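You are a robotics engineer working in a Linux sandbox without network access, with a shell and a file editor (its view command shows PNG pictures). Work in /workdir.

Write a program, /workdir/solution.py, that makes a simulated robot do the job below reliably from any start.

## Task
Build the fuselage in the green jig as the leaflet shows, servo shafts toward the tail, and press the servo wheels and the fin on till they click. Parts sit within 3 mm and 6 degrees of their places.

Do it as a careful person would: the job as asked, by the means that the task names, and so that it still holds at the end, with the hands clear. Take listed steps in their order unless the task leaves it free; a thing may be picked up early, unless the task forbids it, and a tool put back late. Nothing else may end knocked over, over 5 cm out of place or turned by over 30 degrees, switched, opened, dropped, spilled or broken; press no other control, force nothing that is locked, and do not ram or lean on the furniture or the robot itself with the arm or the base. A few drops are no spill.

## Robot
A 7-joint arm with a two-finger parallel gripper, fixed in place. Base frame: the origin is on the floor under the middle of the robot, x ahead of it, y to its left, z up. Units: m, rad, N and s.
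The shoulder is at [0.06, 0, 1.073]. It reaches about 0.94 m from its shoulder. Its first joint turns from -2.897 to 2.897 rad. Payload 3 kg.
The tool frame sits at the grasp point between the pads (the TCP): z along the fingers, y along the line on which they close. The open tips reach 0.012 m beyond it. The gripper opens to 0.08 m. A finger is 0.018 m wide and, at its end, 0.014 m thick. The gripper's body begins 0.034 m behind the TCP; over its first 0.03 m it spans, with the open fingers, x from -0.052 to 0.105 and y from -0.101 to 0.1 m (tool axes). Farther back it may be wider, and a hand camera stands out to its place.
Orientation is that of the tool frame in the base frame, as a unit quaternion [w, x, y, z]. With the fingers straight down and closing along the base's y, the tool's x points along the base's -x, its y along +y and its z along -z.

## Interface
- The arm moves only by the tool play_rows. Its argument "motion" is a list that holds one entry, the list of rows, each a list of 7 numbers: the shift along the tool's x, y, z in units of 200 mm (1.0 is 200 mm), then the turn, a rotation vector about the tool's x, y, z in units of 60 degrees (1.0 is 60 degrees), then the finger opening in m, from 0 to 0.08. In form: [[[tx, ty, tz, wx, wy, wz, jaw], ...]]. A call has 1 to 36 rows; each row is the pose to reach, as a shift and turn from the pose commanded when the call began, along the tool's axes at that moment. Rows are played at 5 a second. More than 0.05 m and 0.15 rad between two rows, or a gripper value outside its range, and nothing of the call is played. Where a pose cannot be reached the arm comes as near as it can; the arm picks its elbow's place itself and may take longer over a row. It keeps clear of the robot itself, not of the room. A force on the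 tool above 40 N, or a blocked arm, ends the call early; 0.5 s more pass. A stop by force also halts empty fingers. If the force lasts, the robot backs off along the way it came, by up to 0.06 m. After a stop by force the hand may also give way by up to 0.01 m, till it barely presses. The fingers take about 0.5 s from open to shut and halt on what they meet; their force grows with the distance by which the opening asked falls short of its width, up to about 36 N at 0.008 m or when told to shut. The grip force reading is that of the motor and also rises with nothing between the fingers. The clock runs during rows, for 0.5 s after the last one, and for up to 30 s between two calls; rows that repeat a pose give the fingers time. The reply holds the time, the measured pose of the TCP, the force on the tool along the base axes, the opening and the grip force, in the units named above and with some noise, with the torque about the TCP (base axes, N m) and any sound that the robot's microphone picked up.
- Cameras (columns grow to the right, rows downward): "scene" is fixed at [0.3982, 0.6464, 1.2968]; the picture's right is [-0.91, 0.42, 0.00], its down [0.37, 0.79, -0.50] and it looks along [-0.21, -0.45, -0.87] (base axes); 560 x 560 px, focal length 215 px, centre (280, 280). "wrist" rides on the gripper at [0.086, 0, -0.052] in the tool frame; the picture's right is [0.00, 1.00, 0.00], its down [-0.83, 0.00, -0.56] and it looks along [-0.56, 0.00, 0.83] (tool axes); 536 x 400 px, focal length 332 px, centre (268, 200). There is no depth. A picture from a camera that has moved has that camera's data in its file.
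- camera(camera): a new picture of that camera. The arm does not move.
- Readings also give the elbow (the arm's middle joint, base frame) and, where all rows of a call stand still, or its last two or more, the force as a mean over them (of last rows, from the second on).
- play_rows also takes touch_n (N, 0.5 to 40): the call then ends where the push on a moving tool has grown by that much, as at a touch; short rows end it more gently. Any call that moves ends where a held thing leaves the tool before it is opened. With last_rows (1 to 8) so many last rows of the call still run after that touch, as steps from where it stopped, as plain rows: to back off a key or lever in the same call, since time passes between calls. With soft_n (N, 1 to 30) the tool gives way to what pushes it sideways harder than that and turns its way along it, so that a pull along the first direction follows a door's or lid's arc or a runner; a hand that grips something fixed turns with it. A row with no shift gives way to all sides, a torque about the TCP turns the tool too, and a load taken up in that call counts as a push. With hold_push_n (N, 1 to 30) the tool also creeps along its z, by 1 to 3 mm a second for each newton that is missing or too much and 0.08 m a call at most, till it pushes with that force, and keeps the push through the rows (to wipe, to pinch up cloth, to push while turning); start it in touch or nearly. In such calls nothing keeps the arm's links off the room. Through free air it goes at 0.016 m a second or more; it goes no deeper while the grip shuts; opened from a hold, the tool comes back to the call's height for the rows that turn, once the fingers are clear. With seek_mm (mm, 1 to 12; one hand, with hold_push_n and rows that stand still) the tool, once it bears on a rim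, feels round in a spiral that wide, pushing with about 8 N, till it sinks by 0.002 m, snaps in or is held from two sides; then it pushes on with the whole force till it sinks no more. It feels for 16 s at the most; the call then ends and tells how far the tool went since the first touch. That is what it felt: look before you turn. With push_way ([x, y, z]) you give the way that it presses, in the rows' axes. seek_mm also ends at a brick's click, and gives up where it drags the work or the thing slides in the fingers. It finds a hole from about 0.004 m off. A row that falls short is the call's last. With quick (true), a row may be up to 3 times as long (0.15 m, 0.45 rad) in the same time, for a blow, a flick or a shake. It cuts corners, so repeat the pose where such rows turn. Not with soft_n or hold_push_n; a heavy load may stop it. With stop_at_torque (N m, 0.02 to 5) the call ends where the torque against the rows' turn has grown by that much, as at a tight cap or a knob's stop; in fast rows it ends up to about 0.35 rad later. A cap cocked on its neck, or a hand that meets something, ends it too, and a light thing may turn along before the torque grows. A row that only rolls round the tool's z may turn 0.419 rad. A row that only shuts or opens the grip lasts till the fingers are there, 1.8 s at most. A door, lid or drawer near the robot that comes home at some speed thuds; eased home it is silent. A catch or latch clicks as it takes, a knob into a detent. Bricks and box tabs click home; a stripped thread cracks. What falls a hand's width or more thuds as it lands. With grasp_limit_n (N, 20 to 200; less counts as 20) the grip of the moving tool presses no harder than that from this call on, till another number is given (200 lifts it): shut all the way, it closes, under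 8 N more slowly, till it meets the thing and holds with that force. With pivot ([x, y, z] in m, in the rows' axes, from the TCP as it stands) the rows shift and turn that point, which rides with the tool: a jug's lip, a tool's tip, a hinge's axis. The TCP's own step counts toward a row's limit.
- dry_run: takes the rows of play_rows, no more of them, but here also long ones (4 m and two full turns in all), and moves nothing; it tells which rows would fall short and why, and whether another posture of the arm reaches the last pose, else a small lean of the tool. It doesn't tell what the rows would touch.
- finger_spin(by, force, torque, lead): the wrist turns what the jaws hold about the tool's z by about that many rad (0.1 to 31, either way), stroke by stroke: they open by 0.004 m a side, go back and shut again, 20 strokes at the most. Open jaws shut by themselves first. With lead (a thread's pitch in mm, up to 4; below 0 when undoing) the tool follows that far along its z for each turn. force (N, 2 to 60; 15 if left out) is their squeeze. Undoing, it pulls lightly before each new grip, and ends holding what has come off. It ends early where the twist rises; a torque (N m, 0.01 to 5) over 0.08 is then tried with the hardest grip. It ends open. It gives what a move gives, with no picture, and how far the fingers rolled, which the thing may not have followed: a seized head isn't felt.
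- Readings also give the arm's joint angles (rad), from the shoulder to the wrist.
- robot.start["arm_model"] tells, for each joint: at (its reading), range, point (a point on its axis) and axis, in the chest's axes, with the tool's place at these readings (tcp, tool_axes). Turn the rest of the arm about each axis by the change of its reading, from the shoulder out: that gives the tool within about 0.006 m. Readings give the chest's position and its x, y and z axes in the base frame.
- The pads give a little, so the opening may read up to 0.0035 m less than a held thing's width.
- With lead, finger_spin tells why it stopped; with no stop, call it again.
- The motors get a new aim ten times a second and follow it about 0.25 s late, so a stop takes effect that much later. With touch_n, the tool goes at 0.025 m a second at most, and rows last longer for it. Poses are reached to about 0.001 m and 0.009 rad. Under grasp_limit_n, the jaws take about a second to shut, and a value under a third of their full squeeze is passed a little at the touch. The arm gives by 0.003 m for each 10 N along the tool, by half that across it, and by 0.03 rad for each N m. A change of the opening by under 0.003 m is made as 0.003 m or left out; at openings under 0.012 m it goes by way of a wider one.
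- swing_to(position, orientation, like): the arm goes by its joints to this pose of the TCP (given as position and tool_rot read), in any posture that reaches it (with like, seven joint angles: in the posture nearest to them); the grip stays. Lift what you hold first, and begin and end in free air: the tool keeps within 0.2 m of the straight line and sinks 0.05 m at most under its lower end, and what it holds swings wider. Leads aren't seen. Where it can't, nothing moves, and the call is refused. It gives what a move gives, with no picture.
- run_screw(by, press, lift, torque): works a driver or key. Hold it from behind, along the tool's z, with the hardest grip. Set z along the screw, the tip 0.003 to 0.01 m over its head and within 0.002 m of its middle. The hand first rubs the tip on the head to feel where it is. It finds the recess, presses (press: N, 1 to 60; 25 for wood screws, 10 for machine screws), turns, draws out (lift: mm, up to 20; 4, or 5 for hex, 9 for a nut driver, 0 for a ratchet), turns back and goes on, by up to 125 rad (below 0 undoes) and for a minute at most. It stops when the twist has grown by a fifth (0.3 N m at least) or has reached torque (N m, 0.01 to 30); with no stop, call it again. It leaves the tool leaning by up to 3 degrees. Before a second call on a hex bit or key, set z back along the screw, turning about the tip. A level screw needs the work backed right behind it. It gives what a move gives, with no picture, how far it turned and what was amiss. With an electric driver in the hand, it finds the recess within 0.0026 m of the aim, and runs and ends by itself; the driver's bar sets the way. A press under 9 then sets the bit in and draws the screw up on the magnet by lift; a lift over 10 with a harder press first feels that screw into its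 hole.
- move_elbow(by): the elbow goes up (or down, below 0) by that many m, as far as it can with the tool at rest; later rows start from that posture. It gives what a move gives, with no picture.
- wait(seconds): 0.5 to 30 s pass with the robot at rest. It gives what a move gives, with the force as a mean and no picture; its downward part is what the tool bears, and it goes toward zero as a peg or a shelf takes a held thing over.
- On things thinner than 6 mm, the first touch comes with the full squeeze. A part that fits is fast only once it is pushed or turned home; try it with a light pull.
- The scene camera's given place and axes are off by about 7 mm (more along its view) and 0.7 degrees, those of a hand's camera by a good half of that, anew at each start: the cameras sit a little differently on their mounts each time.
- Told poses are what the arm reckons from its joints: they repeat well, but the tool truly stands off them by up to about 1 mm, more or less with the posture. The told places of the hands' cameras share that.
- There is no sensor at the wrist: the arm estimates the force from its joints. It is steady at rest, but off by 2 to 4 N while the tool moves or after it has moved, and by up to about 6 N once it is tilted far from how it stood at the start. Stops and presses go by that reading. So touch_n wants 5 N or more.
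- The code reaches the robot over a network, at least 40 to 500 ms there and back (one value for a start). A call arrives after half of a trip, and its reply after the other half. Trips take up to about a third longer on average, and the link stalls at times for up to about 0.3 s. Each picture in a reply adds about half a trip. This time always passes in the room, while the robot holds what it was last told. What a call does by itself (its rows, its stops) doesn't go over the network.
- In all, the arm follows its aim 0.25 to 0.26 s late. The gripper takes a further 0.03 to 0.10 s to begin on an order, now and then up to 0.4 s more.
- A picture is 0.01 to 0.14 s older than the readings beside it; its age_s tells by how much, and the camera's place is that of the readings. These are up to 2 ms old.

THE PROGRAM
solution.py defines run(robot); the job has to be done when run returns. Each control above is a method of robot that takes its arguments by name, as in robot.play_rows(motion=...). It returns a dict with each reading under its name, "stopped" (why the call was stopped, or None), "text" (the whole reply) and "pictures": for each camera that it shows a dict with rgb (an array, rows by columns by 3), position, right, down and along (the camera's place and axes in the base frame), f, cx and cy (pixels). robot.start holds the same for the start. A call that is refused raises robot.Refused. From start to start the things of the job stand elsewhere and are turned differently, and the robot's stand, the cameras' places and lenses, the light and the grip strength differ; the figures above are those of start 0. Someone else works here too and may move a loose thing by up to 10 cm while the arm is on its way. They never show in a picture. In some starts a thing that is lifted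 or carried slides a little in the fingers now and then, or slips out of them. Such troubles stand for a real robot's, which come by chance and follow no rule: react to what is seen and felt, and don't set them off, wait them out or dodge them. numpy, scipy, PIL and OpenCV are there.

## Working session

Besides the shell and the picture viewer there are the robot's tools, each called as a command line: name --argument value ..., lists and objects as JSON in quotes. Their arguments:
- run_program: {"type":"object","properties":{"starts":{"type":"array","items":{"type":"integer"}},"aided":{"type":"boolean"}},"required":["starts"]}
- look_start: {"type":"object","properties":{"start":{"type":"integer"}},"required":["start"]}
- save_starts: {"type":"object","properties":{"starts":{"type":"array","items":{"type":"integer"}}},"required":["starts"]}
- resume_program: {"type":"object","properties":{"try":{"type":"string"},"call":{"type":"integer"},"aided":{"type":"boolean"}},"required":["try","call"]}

Start 0 reads:
clock: 0.0
position: [-0.0247, 0.3973, 1.0032]
tool_rot: [0.0, -0.001, 1.0, 0.0]
wrist_force: [0.0, 0.0, 0.0]
moment: [0.0, 0.0, 0.0]
width: 0.08
grasp_force: 0.1
joint angles: [1.103, -0.426, 0.677, 2.608, 0.337, 0.902, 1.522]
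elbow: [-0.0191, -0.041, 1.3871]
chest position: [-0.0001, 0.0001, 1.0728]
chest axes: [[1.0, 0.0004, 0.0], [-0.0004, 1.0, 0.0], [0.0, 0.0, 1.0]]
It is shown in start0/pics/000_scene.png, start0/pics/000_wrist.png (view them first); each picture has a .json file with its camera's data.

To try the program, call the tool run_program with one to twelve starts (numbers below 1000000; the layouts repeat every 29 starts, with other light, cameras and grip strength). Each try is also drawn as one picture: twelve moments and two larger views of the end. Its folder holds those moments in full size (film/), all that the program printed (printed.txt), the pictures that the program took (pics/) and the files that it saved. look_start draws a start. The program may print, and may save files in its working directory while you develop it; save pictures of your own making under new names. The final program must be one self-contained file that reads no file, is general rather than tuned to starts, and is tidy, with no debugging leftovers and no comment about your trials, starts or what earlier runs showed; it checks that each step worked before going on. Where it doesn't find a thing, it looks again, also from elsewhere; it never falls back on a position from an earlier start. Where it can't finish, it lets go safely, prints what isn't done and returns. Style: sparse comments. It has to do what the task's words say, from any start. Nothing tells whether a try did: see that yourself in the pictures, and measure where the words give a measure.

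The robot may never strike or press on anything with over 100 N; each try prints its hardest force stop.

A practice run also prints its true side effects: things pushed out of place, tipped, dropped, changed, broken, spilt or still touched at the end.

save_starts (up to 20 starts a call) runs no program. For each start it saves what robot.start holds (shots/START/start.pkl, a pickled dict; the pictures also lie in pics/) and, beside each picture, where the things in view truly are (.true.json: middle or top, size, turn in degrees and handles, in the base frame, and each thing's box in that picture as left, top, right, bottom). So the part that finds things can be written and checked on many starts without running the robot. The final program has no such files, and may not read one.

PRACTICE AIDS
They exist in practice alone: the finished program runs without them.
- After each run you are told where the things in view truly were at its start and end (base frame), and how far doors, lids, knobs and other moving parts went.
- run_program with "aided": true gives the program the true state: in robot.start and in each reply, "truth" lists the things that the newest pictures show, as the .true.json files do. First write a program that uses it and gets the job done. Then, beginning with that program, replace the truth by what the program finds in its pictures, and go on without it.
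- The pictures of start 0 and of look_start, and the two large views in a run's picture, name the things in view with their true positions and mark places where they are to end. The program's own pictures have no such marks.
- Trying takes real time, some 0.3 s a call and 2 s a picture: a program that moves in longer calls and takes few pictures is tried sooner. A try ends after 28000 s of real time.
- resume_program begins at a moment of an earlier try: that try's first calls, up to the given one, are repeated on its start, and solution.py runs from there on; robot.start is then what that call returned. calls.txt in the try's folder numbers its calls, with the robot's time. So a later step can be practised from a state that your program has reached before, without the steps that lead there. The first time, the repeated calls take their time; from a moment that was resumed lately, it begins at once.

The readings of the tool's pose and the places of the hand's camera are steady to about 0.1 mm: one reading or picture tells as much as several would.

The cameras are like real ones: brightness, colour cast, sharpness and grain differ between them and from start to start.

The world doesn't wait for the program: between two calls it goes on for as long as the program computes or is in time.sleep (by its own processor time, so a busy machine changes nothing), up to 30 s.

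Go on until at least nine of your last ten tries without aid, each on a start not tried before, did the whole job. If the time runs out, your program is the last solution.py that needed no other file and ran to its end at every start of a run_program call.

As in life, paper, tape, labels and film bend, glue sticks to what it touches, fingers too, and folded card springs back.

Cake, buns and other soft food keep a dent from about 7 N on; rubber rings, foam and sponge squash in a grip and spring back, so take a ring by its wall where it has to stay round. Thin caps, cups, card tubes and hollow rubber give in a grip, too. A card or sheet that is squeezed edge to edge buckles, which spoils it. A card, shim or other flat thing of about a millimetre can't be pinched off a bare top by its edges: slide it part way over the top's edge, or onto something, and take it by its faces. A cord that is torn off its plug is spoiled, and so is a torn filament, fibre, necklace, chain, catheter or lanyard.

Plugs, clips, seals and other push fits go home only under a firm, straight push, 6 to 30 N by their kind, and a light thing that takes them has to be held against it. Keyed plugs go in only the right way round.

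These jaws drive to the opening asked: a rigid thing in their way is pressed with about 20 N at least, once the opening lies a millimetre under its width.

```bash
cd /workdir; ls -laR . | head -50; cat start0/pics/*.json; nproc; free -g; python3 -V
```

```text
.:
total 16
drwxr-xr-x  4 agent agent 4096 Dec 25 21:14 .
drwxr-xr-x 22 root  root  4096 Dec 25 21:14 ..
drwxr-xr-x  2 agent agent 4096 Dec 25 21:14 pics
drwxr-xr-x  3 agent agent 4096 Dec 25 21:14 start0

./pics:
total 8
drwxr-xr-x 2 agent agent 4096 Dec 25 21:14 .
drwxr-xr-x 4 agent agent 4096 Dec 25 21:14 ..

./start0:
total 12
drwxr-xr-x 3 agent agent 4096 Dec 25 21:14 .
drwxr-xr-x 4 agent agent 4096 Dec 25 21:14 ..
drwxr-xr-x 2 agent agent 4096 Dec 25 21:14 pics

./start0/pics:
total 888
drwxr-xr-x 2 agent agent   4096 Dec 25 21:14 .
drwxr-xr-x 3 agent agent   4096 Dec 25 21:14 ..
-rw-r--r-- 1 agent agent    198 Jan  1  1970 000_scene.json
-rw-r--r-- 1 agent agent 542856 Jan  1  1970 000_scene.png
-rw-r--r-- 1 agent agent    193 Jan  1  1970 000_wrist.json
-rw-r--r-- 1 agent agent 344183 Jan  1  1970 000_wrist.png
{"position": [0.3982, 0.6464, 1.2968], "right": [-0.9068, 0.4216, 0.0], "down": [0.3657, 0.7865, -0.4976], "along": [-0.2098, -0.4513, -0.8674], "f": 215.3, "cx": 280.0, "cy": 280.0, "age_s": 0.107}{"position": [-0.1114, 0.3966, 1.056], "right": [-0.0, 1.0, 0.0005], "down": [0.8263, -0.0003, 0.5632], "along": [0.5632, 0.0004, -0.8263], "f": 331.8, "cx": 268.0, "cy": 200.0, "age_s": 0.027}2
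               total        used        free      shared  buff/cache   available
Mem:               3           0           3           0           0           3
Swap:              0           0           0
Python 3.13.15
```

View /workdir/start0/pics/000_scene.png

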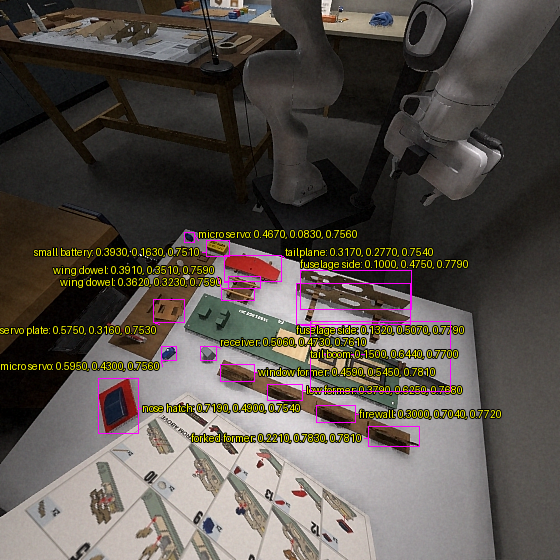

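View /workdir/start0/pics/000_wrist.png

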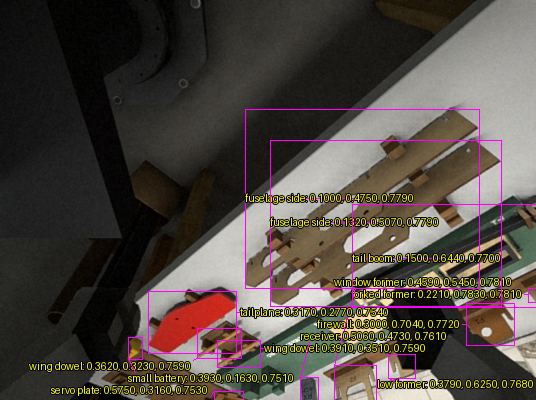

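save_starts --starts '[0,1,2,3,4,5,6,7,8,9,10,11,12,13,14]'

```text
shots/0: start.pkl, pics/000_scene.true.json, pics/000_wrist.true.json
shots/1: start.pkl, pics/000_scene.true.json, pics/000_wrist.true.json
shots/2: start.pkl, pics/000_scene.true.json, pics/000_wrist.true.json
shots/3: start.pkl, pics/000_scene.true.json, pics/000_wrist.true.json
shots/4: start.pkl, pics/000_scene.true.json, pics/000_wrist.true.json
shots/5: start.pkl, pics/000_scene.true.json, pics/000_wrist.true.json
shots/6: start.pkl, pics/000_scene.true.json, pics/000_wrist.true.json
shots/7: start.pkl, pics/000_scene.true.json, pics/000_wrist.true.json
shots/8: start.pkl, pics/000_scene.true.json, pics/000_wrist.true.json
shots/9: start.pkl, pics/000_scene.true.json, pics/000_wrist.true.json
shots/10: start.pkl, pics/000_scene.true.json, pics/000_wrist.true.json
shots/11: start.pkl, pics/000_scene.true.json, pics/000_wrist.true.json
shots/12: start.pkl, pics/000_scene.true.json, pics/000_wrist.true.json
shots/13: start.pkl, pics/000_scene.true.json, pics/000_wrist.true.json
shots/14: start.pkl, pics/000_scene.true.json, pics/000_wrist.true.json
```

look_start --start 1

```text
clock: 0.0
position: [0.1923, 0.3369, 1.0599]
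tool_rot: [0.0, 0.0, 1.0, 0.0]
wrist_force: [0.0, 0.0, 0.0]
moment: [0.0, 0.0, 0.0]
width: 0.0801
grasp_force: 0.3
joint angles: [1.189, -0.569, 0.007, 2.653, 0.003, 1.058, 1.192]
elbow: [0.0218, -0.0929, 1.3838]
chest position: [0.0, 0.0, 1.0731]
chest axes: [[1.0, 0.0, 0.0], [0.0, 1.0, 0.0], [0.0, 0.0, 1.0]]
pictures: runs/002_start1/pics/000_scene.png, runs/002_start1/pics/000_wrist.png
```

```bash
cd /workdir; ls -R shots/0 runs; cat shots/0/pics/000_scene.true.json; echo; python3 -c "
import pickle
s=pickle.load(open('shots/0/start.pkl','rb'))
for k,v in s.items():
    if k=='pictures':
        for c,p in v.items(): print(c,{a:(b if a!='rgb' else b.shape) for a,b in p.items()})
    else: print(k,':',v)
"; pip list 2>/dev/null
```

```text
runs:
002_start1

runs/002_start1:
pics

runs/002_start1/pics:
000_scene.json
000_scene.png
000_wrist.json
000_wrist.png

shots/0:
pics
start.pkl

shots/0/pics:
000_scene.json
000_scene.png
000_scene.true.json
000_wrist.json
000_wrist.png
000_wrist.true.json
{"time_s": 0.0, "things": [{"name": "forked former", "centre": [0.221, 0.783, 0.781], "size": [0.003, 0.078, 0.075], "yaw": 45.0, "tilt": 0, "foot_top_z": [0.744, 0.819], "box": [368, 426, 419, 446]}, {"name": "firewall", "centre": [0.3, 0.704, 0.772], "size": [0.003, 0.078, 0.055], "yaw": 45.0, "tilt": 0, "foot_top_z": [0.744, 0.799], "box": [316, 405, 355, 422]}, {"name": "low former", "centre": [0.379, 0.625, 0.768], "size": [0.003, 0.078, 0.049], "yaw": 45.0, "tilt": 0, "foot_top_z": [0.744, 0.793], "box": [267, 384, 302, 400]}, {"name": "window former", "centre": [0.459, 0.545, 0.781], "size": [0.003, 0.078, 0.075], "yaw": 45.0, "tilt": 0, "foot_top_z": [0.744, 0.819], "box": [220, 364, 254, 381]}, {"name": "nose hatch", "centre": [0.719, 0.49, 0.754], "size": [0.085, 0.065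, 0.028], "yaw": 98.0, "tilt": 0, "foot_top_z": [0.74, 0.768], "box": [98, 378, 138, 433]}, {"name": "wing dowel", "centre": [0.362, 0.323, 0.759], "size": [0.006, 0.1, 0.006], "yaw": 45.0, "tilt": 9, "foot_top_z": [0.756, 0.762], "box": [228, 276, 260, 288]}, {"name": "wing dowel", "centre": [0.391, 0.351, 0.759], "size": [0.006, 0.1, 0.006], "yaw": 45.0, "tilt": 9, "foot_top_z": [0.756, 0.762], "box": [221, 288, 254, 300]}, {"name": "fuselage side", "centre": [0.1, 0.475, 0.779], "size": [0.292, 0.003, 0.066], "yaw": -45.0, "tilt": 0, "foot_top_z": [0.746, 0.812], "box": [300, 270, 411, 309]}, {"name": "fuselage side", "centre": [0.132, 0.507, 0.779], "size": [0.292, 0.003, 0.066], "yaw": -45.0, "tilt": 0, "foot_top_z": [0.746, 0.812], "box": [296, 283, 410, 324]}, {"name": "tail boom", "centre": [0.15, 0.644, 0.77], "size": [0.326, 0.024, 0.03], "yaw": -52.0, "tilt": 1, "foot_top_z": [0.752, 0.788], "box": [310, 321, 450, 391]}, {"name": "tailplane", "centre": [0.317, 0.277, 0.754], "size": [0.058, 0.172, 0.004], "yaw": 45.0, "tilt": 0, "foot_top_z": [0.752, 0.756], "box": [224, 255, 281, 281]}, {"name": "micro servo", "centre": [0.595, 0.43, 0.756], "size": [0.032, 0.012, 0.032], "yaw": -158.0, "tilt": 0, "foot_top_z": [0.74, 0.772], "box": [161, 346, 176, 360]}, {"name": "micro servo", "centre": [0.467, 0.083, 0.756], "size": [0.032, 0.012, 0.032], "yaw": -54.0, "tilt": 0, "foot_top_z": [0.74, 0.772], "box": [184, 232, 194, 242]}, {"name": "small battery", "centre": [0.393, 0.163, 0.751], "size": [0.062, 0.022, 0.032], "yaw": 133.0, "tilt": 90, "foot_top_z": [0.74, 0.762], "box": [206, 240, 229, 256]}, {"name": "receiver", "centre": [0.506, 0.473, 0.761], "size": [0.026, 0.016, 0.042], "yaw": -62.0, "tilt": 0, "foot_top_z": [0.74, 0.782], "box": [200, 346, 216, 360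]}, {"name": "servo plate", "centre": [0.575, 0.316, 0.753], "size": [0.052, 0.073, 0.003], "yaw": 58.0, "tilt": 13, "foot_top_z": [0.742, 0.763], "box": [153, 299, 184, 322]}]}
stopped : None
text : clock: 0.0
position: [-0.0247, 0.3973, 1.0032]
tool_rot: [0.0, -0.001, 1.0, 0.0]
wrist_force: [0.0, 0.0, 0.0]
moment: [0.0, 0.0, 0.0]
width: 0.08
grasp_force: 0.1
joint angles: [1.103, -0.426, 0.677, 2.608, 0.337, 0.902, 1.522]
elbow: [-0.0191, -0.041, 1.3871]
chest position: [-0.0001, 0.0001, 1.0728]
chest axes: [[1.0, 0.0004, 0.0], [-0.0004, 1.0, 0.0], [0.0, 0.0, 1.0]]
clock : 0.0
position : [-0.0247, 0.3973, 1.0032]
tool_rot : [0.0, -0.001, 1.0, 0.0]
wrist_force : [0.0, 0.0, 0.0]
moment : [0.0, 0.0, 0.0]
width : 0.08
grasp_force : 0.1
joint angles : [1.103, -0.426, 0.677, 2.608, 0.337, 0.902, 1.522]
elbow : [-0.0191, -0.041, 1.3871]
chest position : [-0.0001, 0.0001, 1.0728]
chest axes : [[1.0, 0.0004, 0.0], [-0.0004, 1.0, 0.0], [0.0, 0.0, 1.0]]
scene {'position': array([0.3982, 0.6464, 1.2968]), 'right': array([-0.9068,  0.4216,  0.    ]), 'down': array([ 0.3657,  0.7865, -0.4976]), 'along': array([-0.2098, -0.4513, -0.8674]), 'f': 215.3, 'cx': 280.0, 'cy': 280.0, 'age_s': 0.107, 'rgb': (560, 560, 3)}
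wrist {'position': array([-0.1114,  0.3966,  1.056 ]), 'right': array([-0.e+00,  1.e+00,  5.e-04]), 'down': array([ 8.263e-01, -3.000e-04,  5.632e-01]), 'along': array([ 5.632e-01,  4.000e-04, -8.263e-01]), 'f': 331.8, 'cx': 268.0, 'cy': 200.0, 'age_s': 0.027, 'rgb': (400, 536, 3)}
arm_model : {'at': [1.10305, -0.42621, 0.67789, 2.60787, 0.33702, 0.90164, 1.52123], 'range': [[-2.86234, 2.86234], [-1.72788, 1.72788], [-2.86234, 2.86234], [0.10472, 3.03687], [-2.86234, 2.86234], [-0.57596, 3.12414], [-3.64774, 2.07694]], 'point': [[0.06, 0.0, 0.0], [0.06, 0.0, 0.0], [0.0011, -0.1166, 0.2877], [-0.0187, -0.0411, 0.3143], [-0.0289, 0.3094, 0.1373], [-0.0289, 0.3094, 0.1373], [-0.0246, 0.3974, 0.0303]], 'axis': [[0.0, 0.0, 1.0], [-0.8926, 0.4508, 0.0], [-0.1864, -0.369, 0.9105], [-0.9527, -0.1585, -0.2593], [0.0383, 0.7837, -0.62], [-0.9988, 0.049, 0.0002], [-0.0001, 0.0005, -1.0]], 'slides': [False, False, False, False, False, False, False], 'tcp': [-0.0246, 0.3974, -0.0697], 'tool_axes': [[-1.0, -0.0007, 0.0001], [-0.0007, 1.0, 0.0005], [-0.0001, 0.0005, -1.0]]}
```

View /workdir/runs/002_start1/pics/000_scene.png

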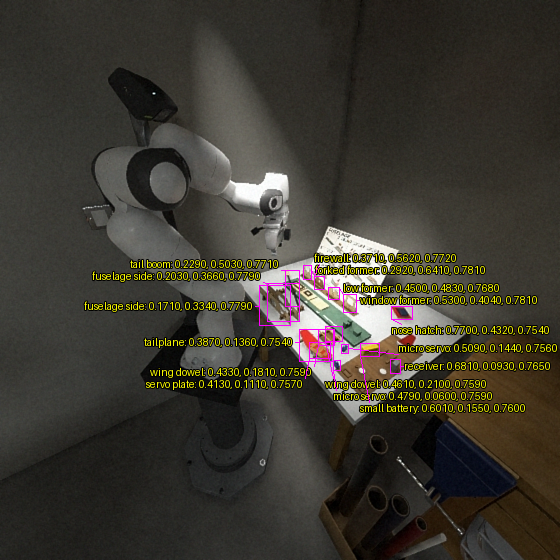

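View /workdir/runs/002_start1/pics/000_wrist.png

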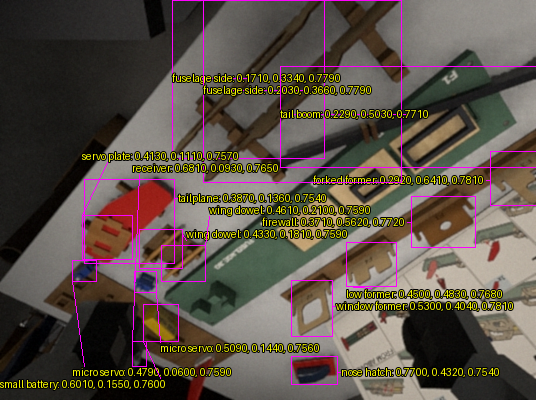

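```bash
cd /workdir; mkdir -p tmp; cat > tmp/m.py <<'E'
import cv2,numpy as np,json,pickle
ims=[cv2.imread(f'shots/{i}/pics/000_scene.png') for i in range(15)]
cv2.imwrite('tmp/scenes_a.png',np.vstack([np.hstack(ims[0:3]),np.hstack(ims[3:6])]))
cv2.imwrite('tmp/scenes_b.png',np.vstack([np.hstack(ims[6:9]),np.hstack(ims[9:12]),np.hstack(ims[12:15])]))
for i in range(15):
    s=pickle.load(open(f'shots/{i}/start.pkl','rb'))
    t=json.load(open(f'shots/{i}/pics/000_scene.true.json'))['things']
    print(i,s['position'],s['chest position'],s['pictures']['scene']['position'],s['pictures']['scene']['f'],s['pictures']['wrist']['f'],len(t), [ (x['centre'],x['yaw']) for x in t if x['name']=='fuselage side'][:1])
E
python3 tmp/m.py
```

```text
0 [-0.0247, 0.3973, 1.0032] [-0.0001, 0.0001, 1.0728] [0.3982 0.6464 1.2968] 215.3 331.8 16 [([0.1, 0.475, 0.779], -45.0)]
1 [0.1923, 0.3369, 1.0599] [0.0, 0.0, 1.0731] [ 0.3985 -0.4933  1.4595] 226.9 331.8 16 [([0.171, 0.334, 0.779], -45.0)]
2 [0.4168, 0.2486, 1.049] [0.0001, -0.0, 1.073] [ 0.2222 -0.4934  1.4595] 287.6 331.8 16 [([0.243, 0.332, 0.779], -45.0)]
3 [0.0743, 0.4625, 0.998] [-0.0, -0.0, 1.073] [0.2189 0.6469 1.2963] 239.7 331.8 16 [([0.1, 0.404, 0.779], -45.0)]
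4 [0.0914, 0.4814, 1.03] [0.0, -0.0001, 1.0729] [0.3988 0.6486 1.4559] 214.7 331.8 16 [([0.145, 0.381, 0.777], -45.0)]
5 [0.2292, 0.4481, 1.0079] [0.0001, -0.0001, 1.0729] [ 0.4017 -0.494   1.4586] 269.9 331.8 16 [([0.187, 0.363, 0.776], -42.0)]
6 [0.3772, 0.4131, 0.9998] [-0.0, 0.0001, 1.0729] [ 0.3976 -0.6425  1.4616] 224.0 331.8 16 [([0.1, 0.404, 0.779], -45.0)]
7 [0.1603, 0.4746, 1.0328] [-0.0, 0.0, 1.073] [ 0.4001 -0.4936  1.4587] 289.0 331.8 16 [([0.171, 0.334, 0.779], -45.0)]
8 [0.3714, 0.3121, 1.0687] [-0.0, 0.0, 1.073] [0.2222 0.6464 1.2968] 187.7 331.8 16 [([0.171, 0.475, 0.779], -45.0)]
9 [0.3665, -0.1744, 1.0679] [-0.0001, 0.0001, 1.0729] [ 0.054  -0.4945  1.2993] 230.8 331.8 16 [([0.279, 0.238, 0.773], -86.0)]
10 [0.363, 0.3217, 1.0442] [-0.0, 0.0001, 1.0729] [ 0.2221 -0.6437  1.4592] 250.4 331.8 16 [([0.374, 0.165, 0.773], -90.0)]
11 [0.4289, 0.2265, 1.0226] [0.0, -0.0, 1.0731] [0.0538 0.6482 1.2968] 187.7 331.8 16 [([0.1, 0.475, 0.779], -45.0)]
12 [0.1157, 0.3588, 1.0123] [0.0001, 0.0001, 1.073] [0.2211 0.4961 1.2968] 187.7 331.8 16 [([0.192, 0.283, 0.776], -49.0)]
13 [0.4052, 0.2675, 0.9973] [0.0, -0.0001, 1.073] [ 0.2218 -0.6435  1.2992] 229.5 331.8 16 [([0.357, 0.165, 0.779], -90.0)]
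14 [0.2879, 0.4066, 1.057] [0.0001, -0.0002, 1.0728] [ 0.4018 -0.6434  1.4593] 290.8 331.8 16 [([0.22, 0.319, 0.773], -41.0)]
```

View /workdir/tmp/scenes_a.png

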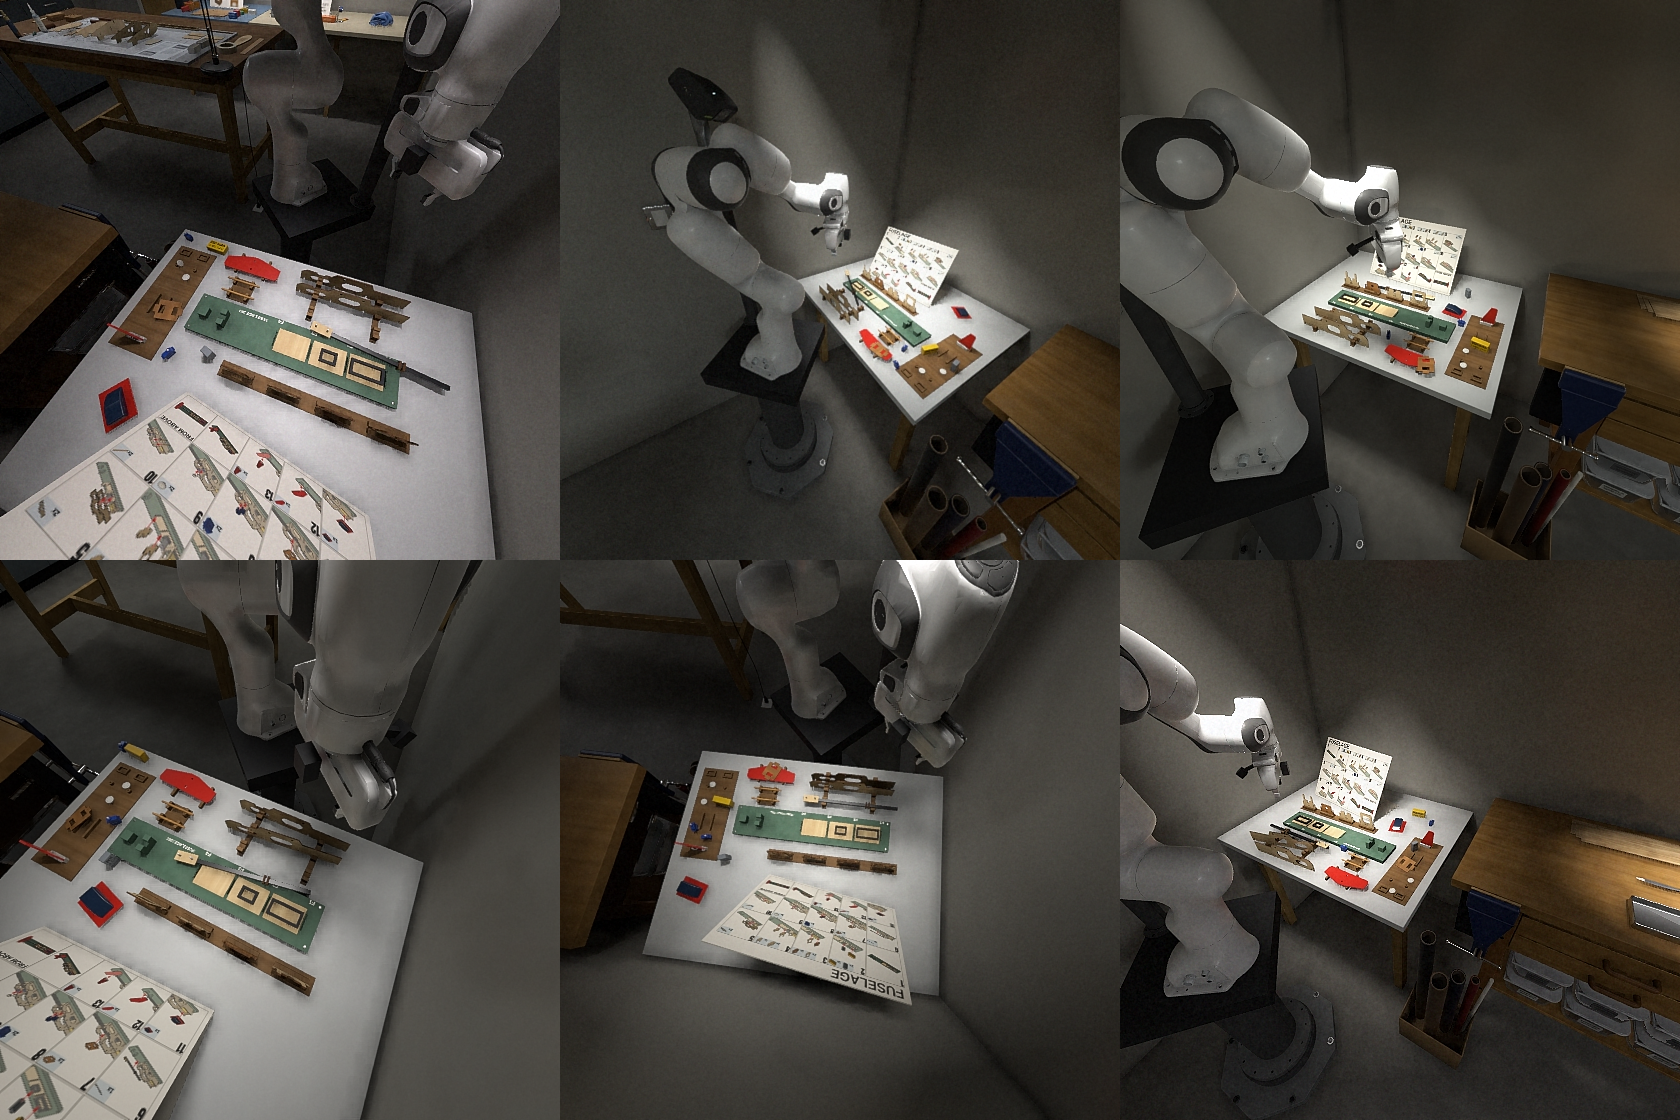

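save_starts --starts '[15,16,17,18,19,20,21,22,23,24,25,26,27,28]'

```text
shots/15: start.pkl, pics/000_scene.true.json, pics/000_wrist.true.json
shots/16: start.pkl, pics/000_scene.true.json, pics/000_wrist.true.json
shots/17: start.pkl, pics/000_scene.true.json, pics/000_wrist.true.json
shots/18: start.pkl, pics/000_scene.true.json, pics/000_wrist.true.json
shots/19: start.pkl, pics/000_scene.true.json, pics/000_wrist.true.json
shots/20: start.pkl, pics/000_scene.true.json, pics/000_wrist.true.json
shots/21: start.pkl, pics/000_scene.true.json, pics/000_wrist.true.json
shots/22: start.pkl, pics/000_scene.true.json, pics/000_wrist.true.json
shots/23: start.pkl, pics/000_scene.true.json, pics/000_wrist.true.json
shots/24: start.pkl, pics/000_scene.true.json, pics/000_wrist.true.json
shots/25: start.pkl, pics/000_scene.true.json, pics/000_wrist.true.json
shots/26: start.pkl, pics/000_scene.true.json, pics/000_wrist.true.json
shots/27: start.pkl, pics/000_scene.true.json, pics/000_wrist.true.json
shots/28: start.pkl, pics/000_scene.true.json, pics/000_wrist.true.json
```

```bash
cd /workdir; cat > tmp/m2.py <<'E'
import cv2,numpy as np,json,pickle
for i in range(29):
    s=pickle.load(open(f'shots/{i}/start.pkl','rb'))
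    t=json.load(open(f'shots/{i}/pics/000_scene.true.json'))['things']
    print('==',i,s['position'],s['tool_rot'],s['pictures']['scene']['position'],len(t))
    # frame from formers
    F=[x for x in t if x['name'] in('forked former','firewall','low former','window former')]
    c=np.mean([x['centre'][:2] for x in F],0)
    sd=[x for x in t if x['name']=='fuselage side']
    yaw=np.radians(sd[0]['yaw'])
    R=np.array([[np.cos(yaw),np.sin(yaw)],[-np.sin(yaw),np.cos(yaw)]])
    print('  formers at',c.round(3),'yaw',sd[0]['yaw'])
    if i<6:
      for x in t:
        p=R@(np.array(x['centre'][:2])-c)
        print('   %-15s %6.3f %6.3f %.3f yaw %5.0f tilt %3d'%(x['name'],p[0],p[1],x['centre'][2],(x['yaw']-sd[0]['yaw']+180)%360-180,x['tilt']),x['foot_top_z'])
E
python3 tmp/m2.py
```

```text
== 0 [-0.0247, 0.3973, 1.0032] [0.0, -0.001, 1.0, 0.0] [0.3982 0.6464 1.2968] 16
  formers at [0.34  0.664] yaw -45.0
   forked former   -0.168  0.000 0.781 yaw    90 tilt   0 [0.744, 0.819]
   firewall        -0.056 -0.000 0.772 yaw    90 tilt   0 [0.744, 0.799]
   low former       0.056 -0.000 0.768 yaw    90 tilt   0 [0.744, 0.793]
   window former    0.169  0.000 0.781 yaw    90 tilt   0 [0.744, 0.819]
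   nose hatch       0.391  0.145 0.754 yaw   143 tilt   0 [0.74, 0.768]
   wing dowel       0.257 -0.226 0.759 yaw    90 tilt   9 [0.756, 0.762]
   wing dowel       0.258 -0.185 0.759 yaw    90 tilt   9 [0.756, 0.762]
   fuselage side   -0.036 -0.303 0.779 yaw     0 tilt   0 [0.746, 0.812]
   fuselage side   -0.036 -0.258 0.779 yaw     0 tilt   0 [0.746, 0.812]
   tail boom       -0.120 -0.148 0.770 yaw    -7 tilt   1 [0.752, 0.788]
   tailplane        0.258 -0.290 0.754 yaw    90 tilt   0 [0.752, 0.756]
   micro servo      0.346  0.015 0.756 yaw  -113 tilt   0 [0.74, 0.772]
   micro servo      0.501 -0.321 0.756 yaw    -9 tilt   0 [0.74, 0.772]
   small battery    0.392 -0.317 0.751 yaw   178 tilt  90 [0.74, 0.762]
   receiver         0.253 -0.018 0.761 yaw   -17 tilt   0 [0.74, 0.782]
   servo plate      0.413 -0.080 0.753 yaw   103 tilt  13 [0.742, 0.763]
== 1 [0.1923, 0.3369, 1.0599] [0.0, 0.0, 1.0, 0.0] [ 0.3985 -0.4933  1.4595] 16
  formers at [0.411 0.522] yaw -45.0
   forked former   -0.168 -0.000 0.781 yaw    90 tilt   0 [0.744, 0.819]
   firewall        -0.056 -0.000 0.772 yaw    90 tilt   0 [0.744, 0.799]
   low former       0.056 -0.000 0.768 yaw    90 tilt   0 [0.744, 0.793]
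   window former    0.168  0.001 0.781 yaw    90 tilt   0 [0.744, 0.819]
   nose hatch       0.318  0.190 0.754 yaw   -33 tilt   0 [0.74, 0.768]
   wing dowel       0.257 -0.226 0.759 yaw    90 tilt   9 [0.756, 0.762]
   wing dowel       0.257 -0.185 0.759 yaw    90 tilt   9 [0.756, 0.762]
   fuselage side   -0.036 -0.303 0.779 yaw     0 tilt   0 [0.746, 0.812]
   fuselage side   -0.036 -0.258 0.779 yaw     0 tilt   0 [0.746, 0.812]
   tail boom       -0.115 -0.142 0.771 yaw   157 tilt   0 [0.756, 0.786]
   tailplane        0.257 -0.290 0.754 yaw    90 tilt   0 [0.752, 0.756]
   micro servo      0.375 -0.279 0.759 yaw   -17 tilt  17 [0.738, 0.779]
   micro servo      0.337 -0.198 0.756 yaw   -82 tilt   0 [0.74, 0.772]
   small battery    0.394 -0.125 0.760 yaw    72 tilt   0 [0.744, 0.776]
   receiver         0.495 -0.113 0.765 yaw   -84 tilt   0 [0.744, 0.786]
   servo plate      0.293 -0.289 0.757 yaw   -78 tilt   0 [0.756, 0.759]
== 2 [0.4168, 0.2486, 1.049] [0.001, 0.001, 1.0, 0.001] [ 0.2222 -0.4934  1.4595] 16
  formers at [0.481 0.522] yaw -45.0
   forked former   -0.168 -0.001 0.781 yaw    90 tilt   0 [0.744, 0.819]
   firewall        -0.056  0.000 0.772 yaw    90 tilt   0 [0.744, 0.799]
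   low former       0.056  0.000 0.768 yaw    90 tilt   0 [0.744, 0.793]
   window former    0.168  0.000 0.781 yaw    90 tilt   0 [0.744, 0.819]
   nose hatch       0.315  0.028 0.754 yaw   174 tilt   0 [0.74, 0.768]
   wing dowel       0.257 -0.225 0.759 yaw    90 tilt   9 [0.756, 0.762]
   wing dowel       0.257 -0.185 0.759 yaw    90 tilt   9 [0.756, 0.762]
   fuselage side   -0.034 -0.303 0.779 yaw     0 tilt   0 [0.746, 0.812]
   fuselage side   -0.029 -0.236 0.777 yaw     3 tilt   0 [0.744, 0.81]
   tail boom        0.050  0.059 0.754 yaw     6 tilt   1 [0.737, 0.772]
   tailplane        0.257 -0.290 0.754 yaw    90 tilt   0 [0.752, 0.756]
   micro servo      0.145 -0.220 0.756 yaw   110 tilt   0 [0.74, 0.772]
   micro servo      0.363 -0.037 0.756 yaw  -178 tilt   0 [0.74, 0.772]
   small battery    0.454 -0.129 0.760 yaw    -7 tilt   0 [0.744, 0.776]
   receiver         0.333  0.165 0.761 yaw   -45 tilt   0 [0.74, 0.782]
   servo plate      0.321 -0.293 0.757 yaw    22 tilt   0 [0.756, 0.759]
== 3 [0.0743, 0.4625, 0.998] [0.0, 0.0, 1.0, 0.0] [0.2189 0.6469 1.2963] 16
  formers at [0.34  0.593] yaw -45.0
   forked former   -0.168 -0.000 0.781 yaw    90 tilt   0 [0.744, 0.819]
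   firewall        -0.056  0.000 0.772 yaw    90 tilt   0 [0.744, 0.799]
   low former       0.056  0.000 0.768 yaw    90 tilt   0 [0.744, 0.793]
   window former    0.168 -0.000 0.781 yaw    90 tilt   0 [0.744, 0.819]
   nose hatch       0.279  0.053 0.754 yaw   -14 tilt   0 [0.74, 0.768]
   wing dowel       0.257 -0.226 0.759 yaw    90 tilt   9 [0.756, 0.762]
   wing dowel       0.257 -0.186 0.759 yaw    90 tilt   9 [0.756, 0.762]
   fuselage side   -0.036 -0.304 0.779 yaw     0 tilt   0 [0.746, 0.812]
   fuselage side   -0.031 -0.251 0.779 yaw     5 tilt   0 [0.746, 0.812]
   tail boom        0.019 -0.141 0.771 yaw     9 tilt   0 [0.756, 0.786]
   tailplane        0.277 -0.307 0.754 yaw    86 tilt   0 [0.752, 0.756]
   micro servo      0.530 -0.335 0.756 yaw   102 tilt   0 [0.74, 0.772]
   micro servo      0.385 -0.126 0.760 yaw    47 tilt   0 [0.744, 0.776]
   small battery    0.474 -0.330 0.756 yaw   176 tilt   0 [0.74, 0.772]
   receiver         0.319 -0.039 0.761 yaw    86 tilt   0 [0.74, 0.782]
   servo plate      0.477 -0.093 0.753 yaw   -19 tilt  13 [0.743, 0.763]
== 4 [0.0914, 0.4814, 1.03] [0.0, 0.0, 1.0, -0.001] [0.3988 0.6486 1.4559] 16
  formers at [0.376 0.558] yaw -45.0
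   forked former   -0.168  0.000 0.781 yaw    90 tilt   0 [0.744, 0.819]
   firewall        -0.056  0.000 0.772 yaw    90 tilt   0 [0.744, 0.799]
   low former       0.056 -0.000 0.768 yaw    90 tilt   0 [0.744, 0.793]
   window former    0.168 -0.000 0.781 yaw    90 tilt   0 [0.744, 0.819]
   nose hatch       0.436  0.146 0.754 yaw   -14 tilt   0 [0.74, 0.768]
   wing dowel       0.257 -0.225 0.759 yaw    90 tilt   9 [0.756, 0.762]
   wing dowel       0.257 -0.186 0.759 yaw    90 tilt   9 [0.756, 0.762]
   fuselage side   -0.038 -0.288 0.777 yaw     0 tilt   0 [0.744, 0.81]
   fuselage side   -0.036 -0.258 0.779 yaw     0 tilt   0 [0.746, 0.812]
   tail boom       -0.038 -0.203 0.772 yaw     0 tilt   0 [0.757, 0.787]
   tailplane        0.257 -0.290 0.754 yaw    90 tilt   0 [0.752, 0.756]
   micro servo      0.428 -0.030 0.760 yaw  -165 tilt   0 [0.744, 0.776]
   micro servo      0.479 -0.058 0.760 yaw   -65 tilt   0 [0.744, 0.776]
   small battery    0.399 -0.159 0.760 yaw   173 tilt   0 [0.744, 0.776]
   receiver         0.348  0.031 0.761 yaw    21 tilt   0 [0.74, 0.782]
   servo plate      0.255 -0.298 0.757 yaw   -21 tilt   0 [0.756, 0.759]
== 5 [0.2292, 0.4481, 1.0079] [0.0, 0.0, 1.0, -0.001] [ 0.4017 -0.494   1.4586] 16
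  formers at [0.41  0.594] yaw -42.0
   forked former   -0.167  0.009 0.781 yaw    87 tilt   0 [0.744, 0.819]
   firewall        -0.056  0.003 0.772 yaw    87 tilt   0 [0.744, 0.799]
   low former       0.056 -0.003 0.768 yaw    87 tilt   0 [0.744, 0.793]
   window former    0.167 -0.009 0.781 yaw    87 tilt   0 [0.744, 0.819]
   nose hatch       0.286  0.059 0.754 yaw   103 tilt   0 [0.74, 0.768]
   wing dowel       0.245 -0.239 0.759 yaw    87 tilt   9 [0.756, 0.762]
   wing dowel       0.247 -0.198 0.759 yaw    87 tilt   9 [0.756, 0.762]
   fuselage side   -0.012 -0.321 0.776 yaw     0 tilt   1 [0.74, 0.812]
   fuselage side   -0.082 -0.260 0.777 yaw     9 tilt   0 [0.744, 0.81]
   tail boom       -0.049 -0.201 0.772 yaw    -3 tilt   0 [0.757, 0.787]
   tailplane        0.259 -0.310 0.754 yaw    87 tilt   0 [0.752, 0.756]
   micro servo      0.416  0.138 0.756 yaw  -102 tilt   0 [0.74, 0.772]
   micro servo      0.160 -0.174 0.756 yaw     1 tilt   0 [0.74, 0.772]
   small battery    0.336  0.181 0.756 yaw  -176 tilt   0 [0.74, 0.772]
   receiver         0.416 -0.055 0.765 yaw  -123 tilt   0 [0.744, 0.786]
   servo plate      0.422 -0.148 0.753 yaw    74 tilt  16 [0.744, 0.761]
== 6 [0.3772, 0.4131, 0.9998] [0.0, 0.0, 1.0, 0.0] [ 0.3976 -0.6425  1.4616] 16
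  formers at [0.34  0.593] yaw -45.0
== 7 [0.1603, 0.4746, 1.0328] [0.0, 0.0, 1.0, 0.0] [ 0.4001 -0.4936  1.4587] 16
  formers at [0.411 0.522] yaw -45.0
== 8 [0.3714, 0.3121, 1.0687] [0.0, 0.001, 1.0, 0.0] [0.2222 0.6464 1.2968] 16
  formers at [0.411 0.664] yaw -45.0
== 9 [0.3665, -0.1744, 1.0679] [0.0, 0.0, 1.0, 0.0] [ 0.054  -0.4945  1.2993] 16
  formers at [0.61  0.229] yaw -86.0
== 10 [0.363, 0.3217, 1.0442] [-0.001, 0.001, 1.0, 0.0] [ 0.2221 -0.6437  1.4592] 16
  formers at [0.71  0.129] yaw -90.0
== 11 [0.4289, 0.2265, 1.0226] [-0.001, 0.0, 1.0, 0.0] [0.0538 0.6482 1.2968] 16
  formers at [0.34  0.664] yaw -45.0
== 12 [0.1157, 0.3588, 1.0123] [0.0, 0.0, 1.0, 0.0] [0.2211 0.4961 1.2968] 16
  formers at [0.446 0.488] yaw -49.0
== 13 [0.4052, 0.2675, 0.9973] [0.001, 0.001, 1.0, 0.001] [ 0.2218 -0.6435  1.2992] 16
  formers at [0.66  0.129] yaw -90.0
== 14 [0.2879, 0.4066, 1.057] [0.001, -0.004, 1.0, -0.001] [ 0.4018 -0.6434  1.4593] 16
  formers at [0.446 0.558] yaw -41.0
== 15 [0.5304, -0.1089, 1.0315] [0.0, 0.0, 1.0, 0.0] [0.3993 0.6455 1.4571] 16
  formers at [0.411 0.522] yaw -47.0
== 16 [0.4028, 0.0802, 1.0732] [0.0, 0.0, 1.0, 0.0] [0.0531 0.4983 1.4565] 16
  formers at [0.411 0.664] yaw -43.0
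== 17 [0.3113, -0.4448, 1.0836] [0.0, 0.001, 1.0, 0.0] [ 0.0534 -0.6476  1.2968] 16
  formers at [ 0.452 -0.411] yaw -135.0
== 18 [0.4643, -0.072, 1.0706] [-0.001, 0.0, 1.0, 0.0] [ 0.055  -0.6463  1.4585] 16
  formers at [0.61  0.179] yaw -90.0
== 19 [0.5114, 0.0791, 1.0065] [0.0, -0.001, 1.0, 0.0] [0.221  0.6454 1.4537] 16
  formers at [0.269 0.664] yaw -44.0
== 20 [0.3641, 0.3843, 1.064] [0.0, 0.0, 1.0, 0.0] [0.2209 0.6467 1.2964] 16
  formers at [0.305 0.629] yaw -40.0
== 21 [0.5461, -0.1067, 1.0841] [-0.001, 0.001, 1.0, 0.0] [ 0.4019 -0.4943  1.2983] 16
  formers at [0.61  0.129] yaw -87.0
== 22 [0.4684, 0.1263, 1.0278] [0.0, 0.0, 1.0, 0.0] [ 0.2201 -0.494   1.4583] 16
  formers at [0.411 0.522] yaw -45.0
== 23 [0.4233, -0.0174, 1.0045] [0.0, 0.0, 1.0, 0.0] [ 0.0545 -0.6451  1.2992] 16
  formers at [0.61  0.179] yaw -92.0
== 24 [0.1782, 0.4443, 1.0396] [0.0, -0.001, 1.0, -0.001] [0.3996 0.6472 1.2962] 16
  formers at [0.446 0.558] yaw -45.0
== 25 [0.4586, 0.3127, 1.0234] [-0.001, 0.001, 1.0, 0.0] [0.0543 0.6484 1.2971] 16
  formers at [0.34  0.664] yaw -45.0
== 26 [0.4219, 0.2812, 1.082] [0.0, 0.0, 1.0, 0.001] [ 0.4024 -0.6447  1.4581] 16
  formers at [0.446 0.558] yaw -45.0
== 27 [0.386, 0.2935, 0.9963] [0.0, 0.0, 1.0, -0.001] [ 0.3996 -0.4949  1.4575] 16
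  formers at [0.376 0.558] yaw -45.0
== 28 [0.2595, 0.353, 1.0278] [0.0, 0.0, 1.0, 0.0] [0.3994 0.6466 1.2964] 16
  formers at [0.34  0.594] yaw -40.0
```

```bash
cd /workdir; cat > tmp/m.py <<'E'
import cv2,numpy as np,json,pickle
ims=[cv2.imread(f'shots/{i}/pics/000_scene.png') for i in (9,10,17,18,21,23)]
cv2.imwrite('tmp/scenes_a.png',np.vstack([np.hstack(ims[0:3]),np.hstack(ims[3:6])]))
ims=[cv2.imread(f'shots/{i}/pics/000_wrist.png') for i in (9,10,17,18,21,23,13,2,26)]
cv2.imwrite('tmp/wr_a.png',np.vstack([np.hstack(ims[0:3]),np.hstack(ims[3:6]),np.hstack(ims[6:9])]))
E
python3 tmp/m.py
```

```text
(no output)
```

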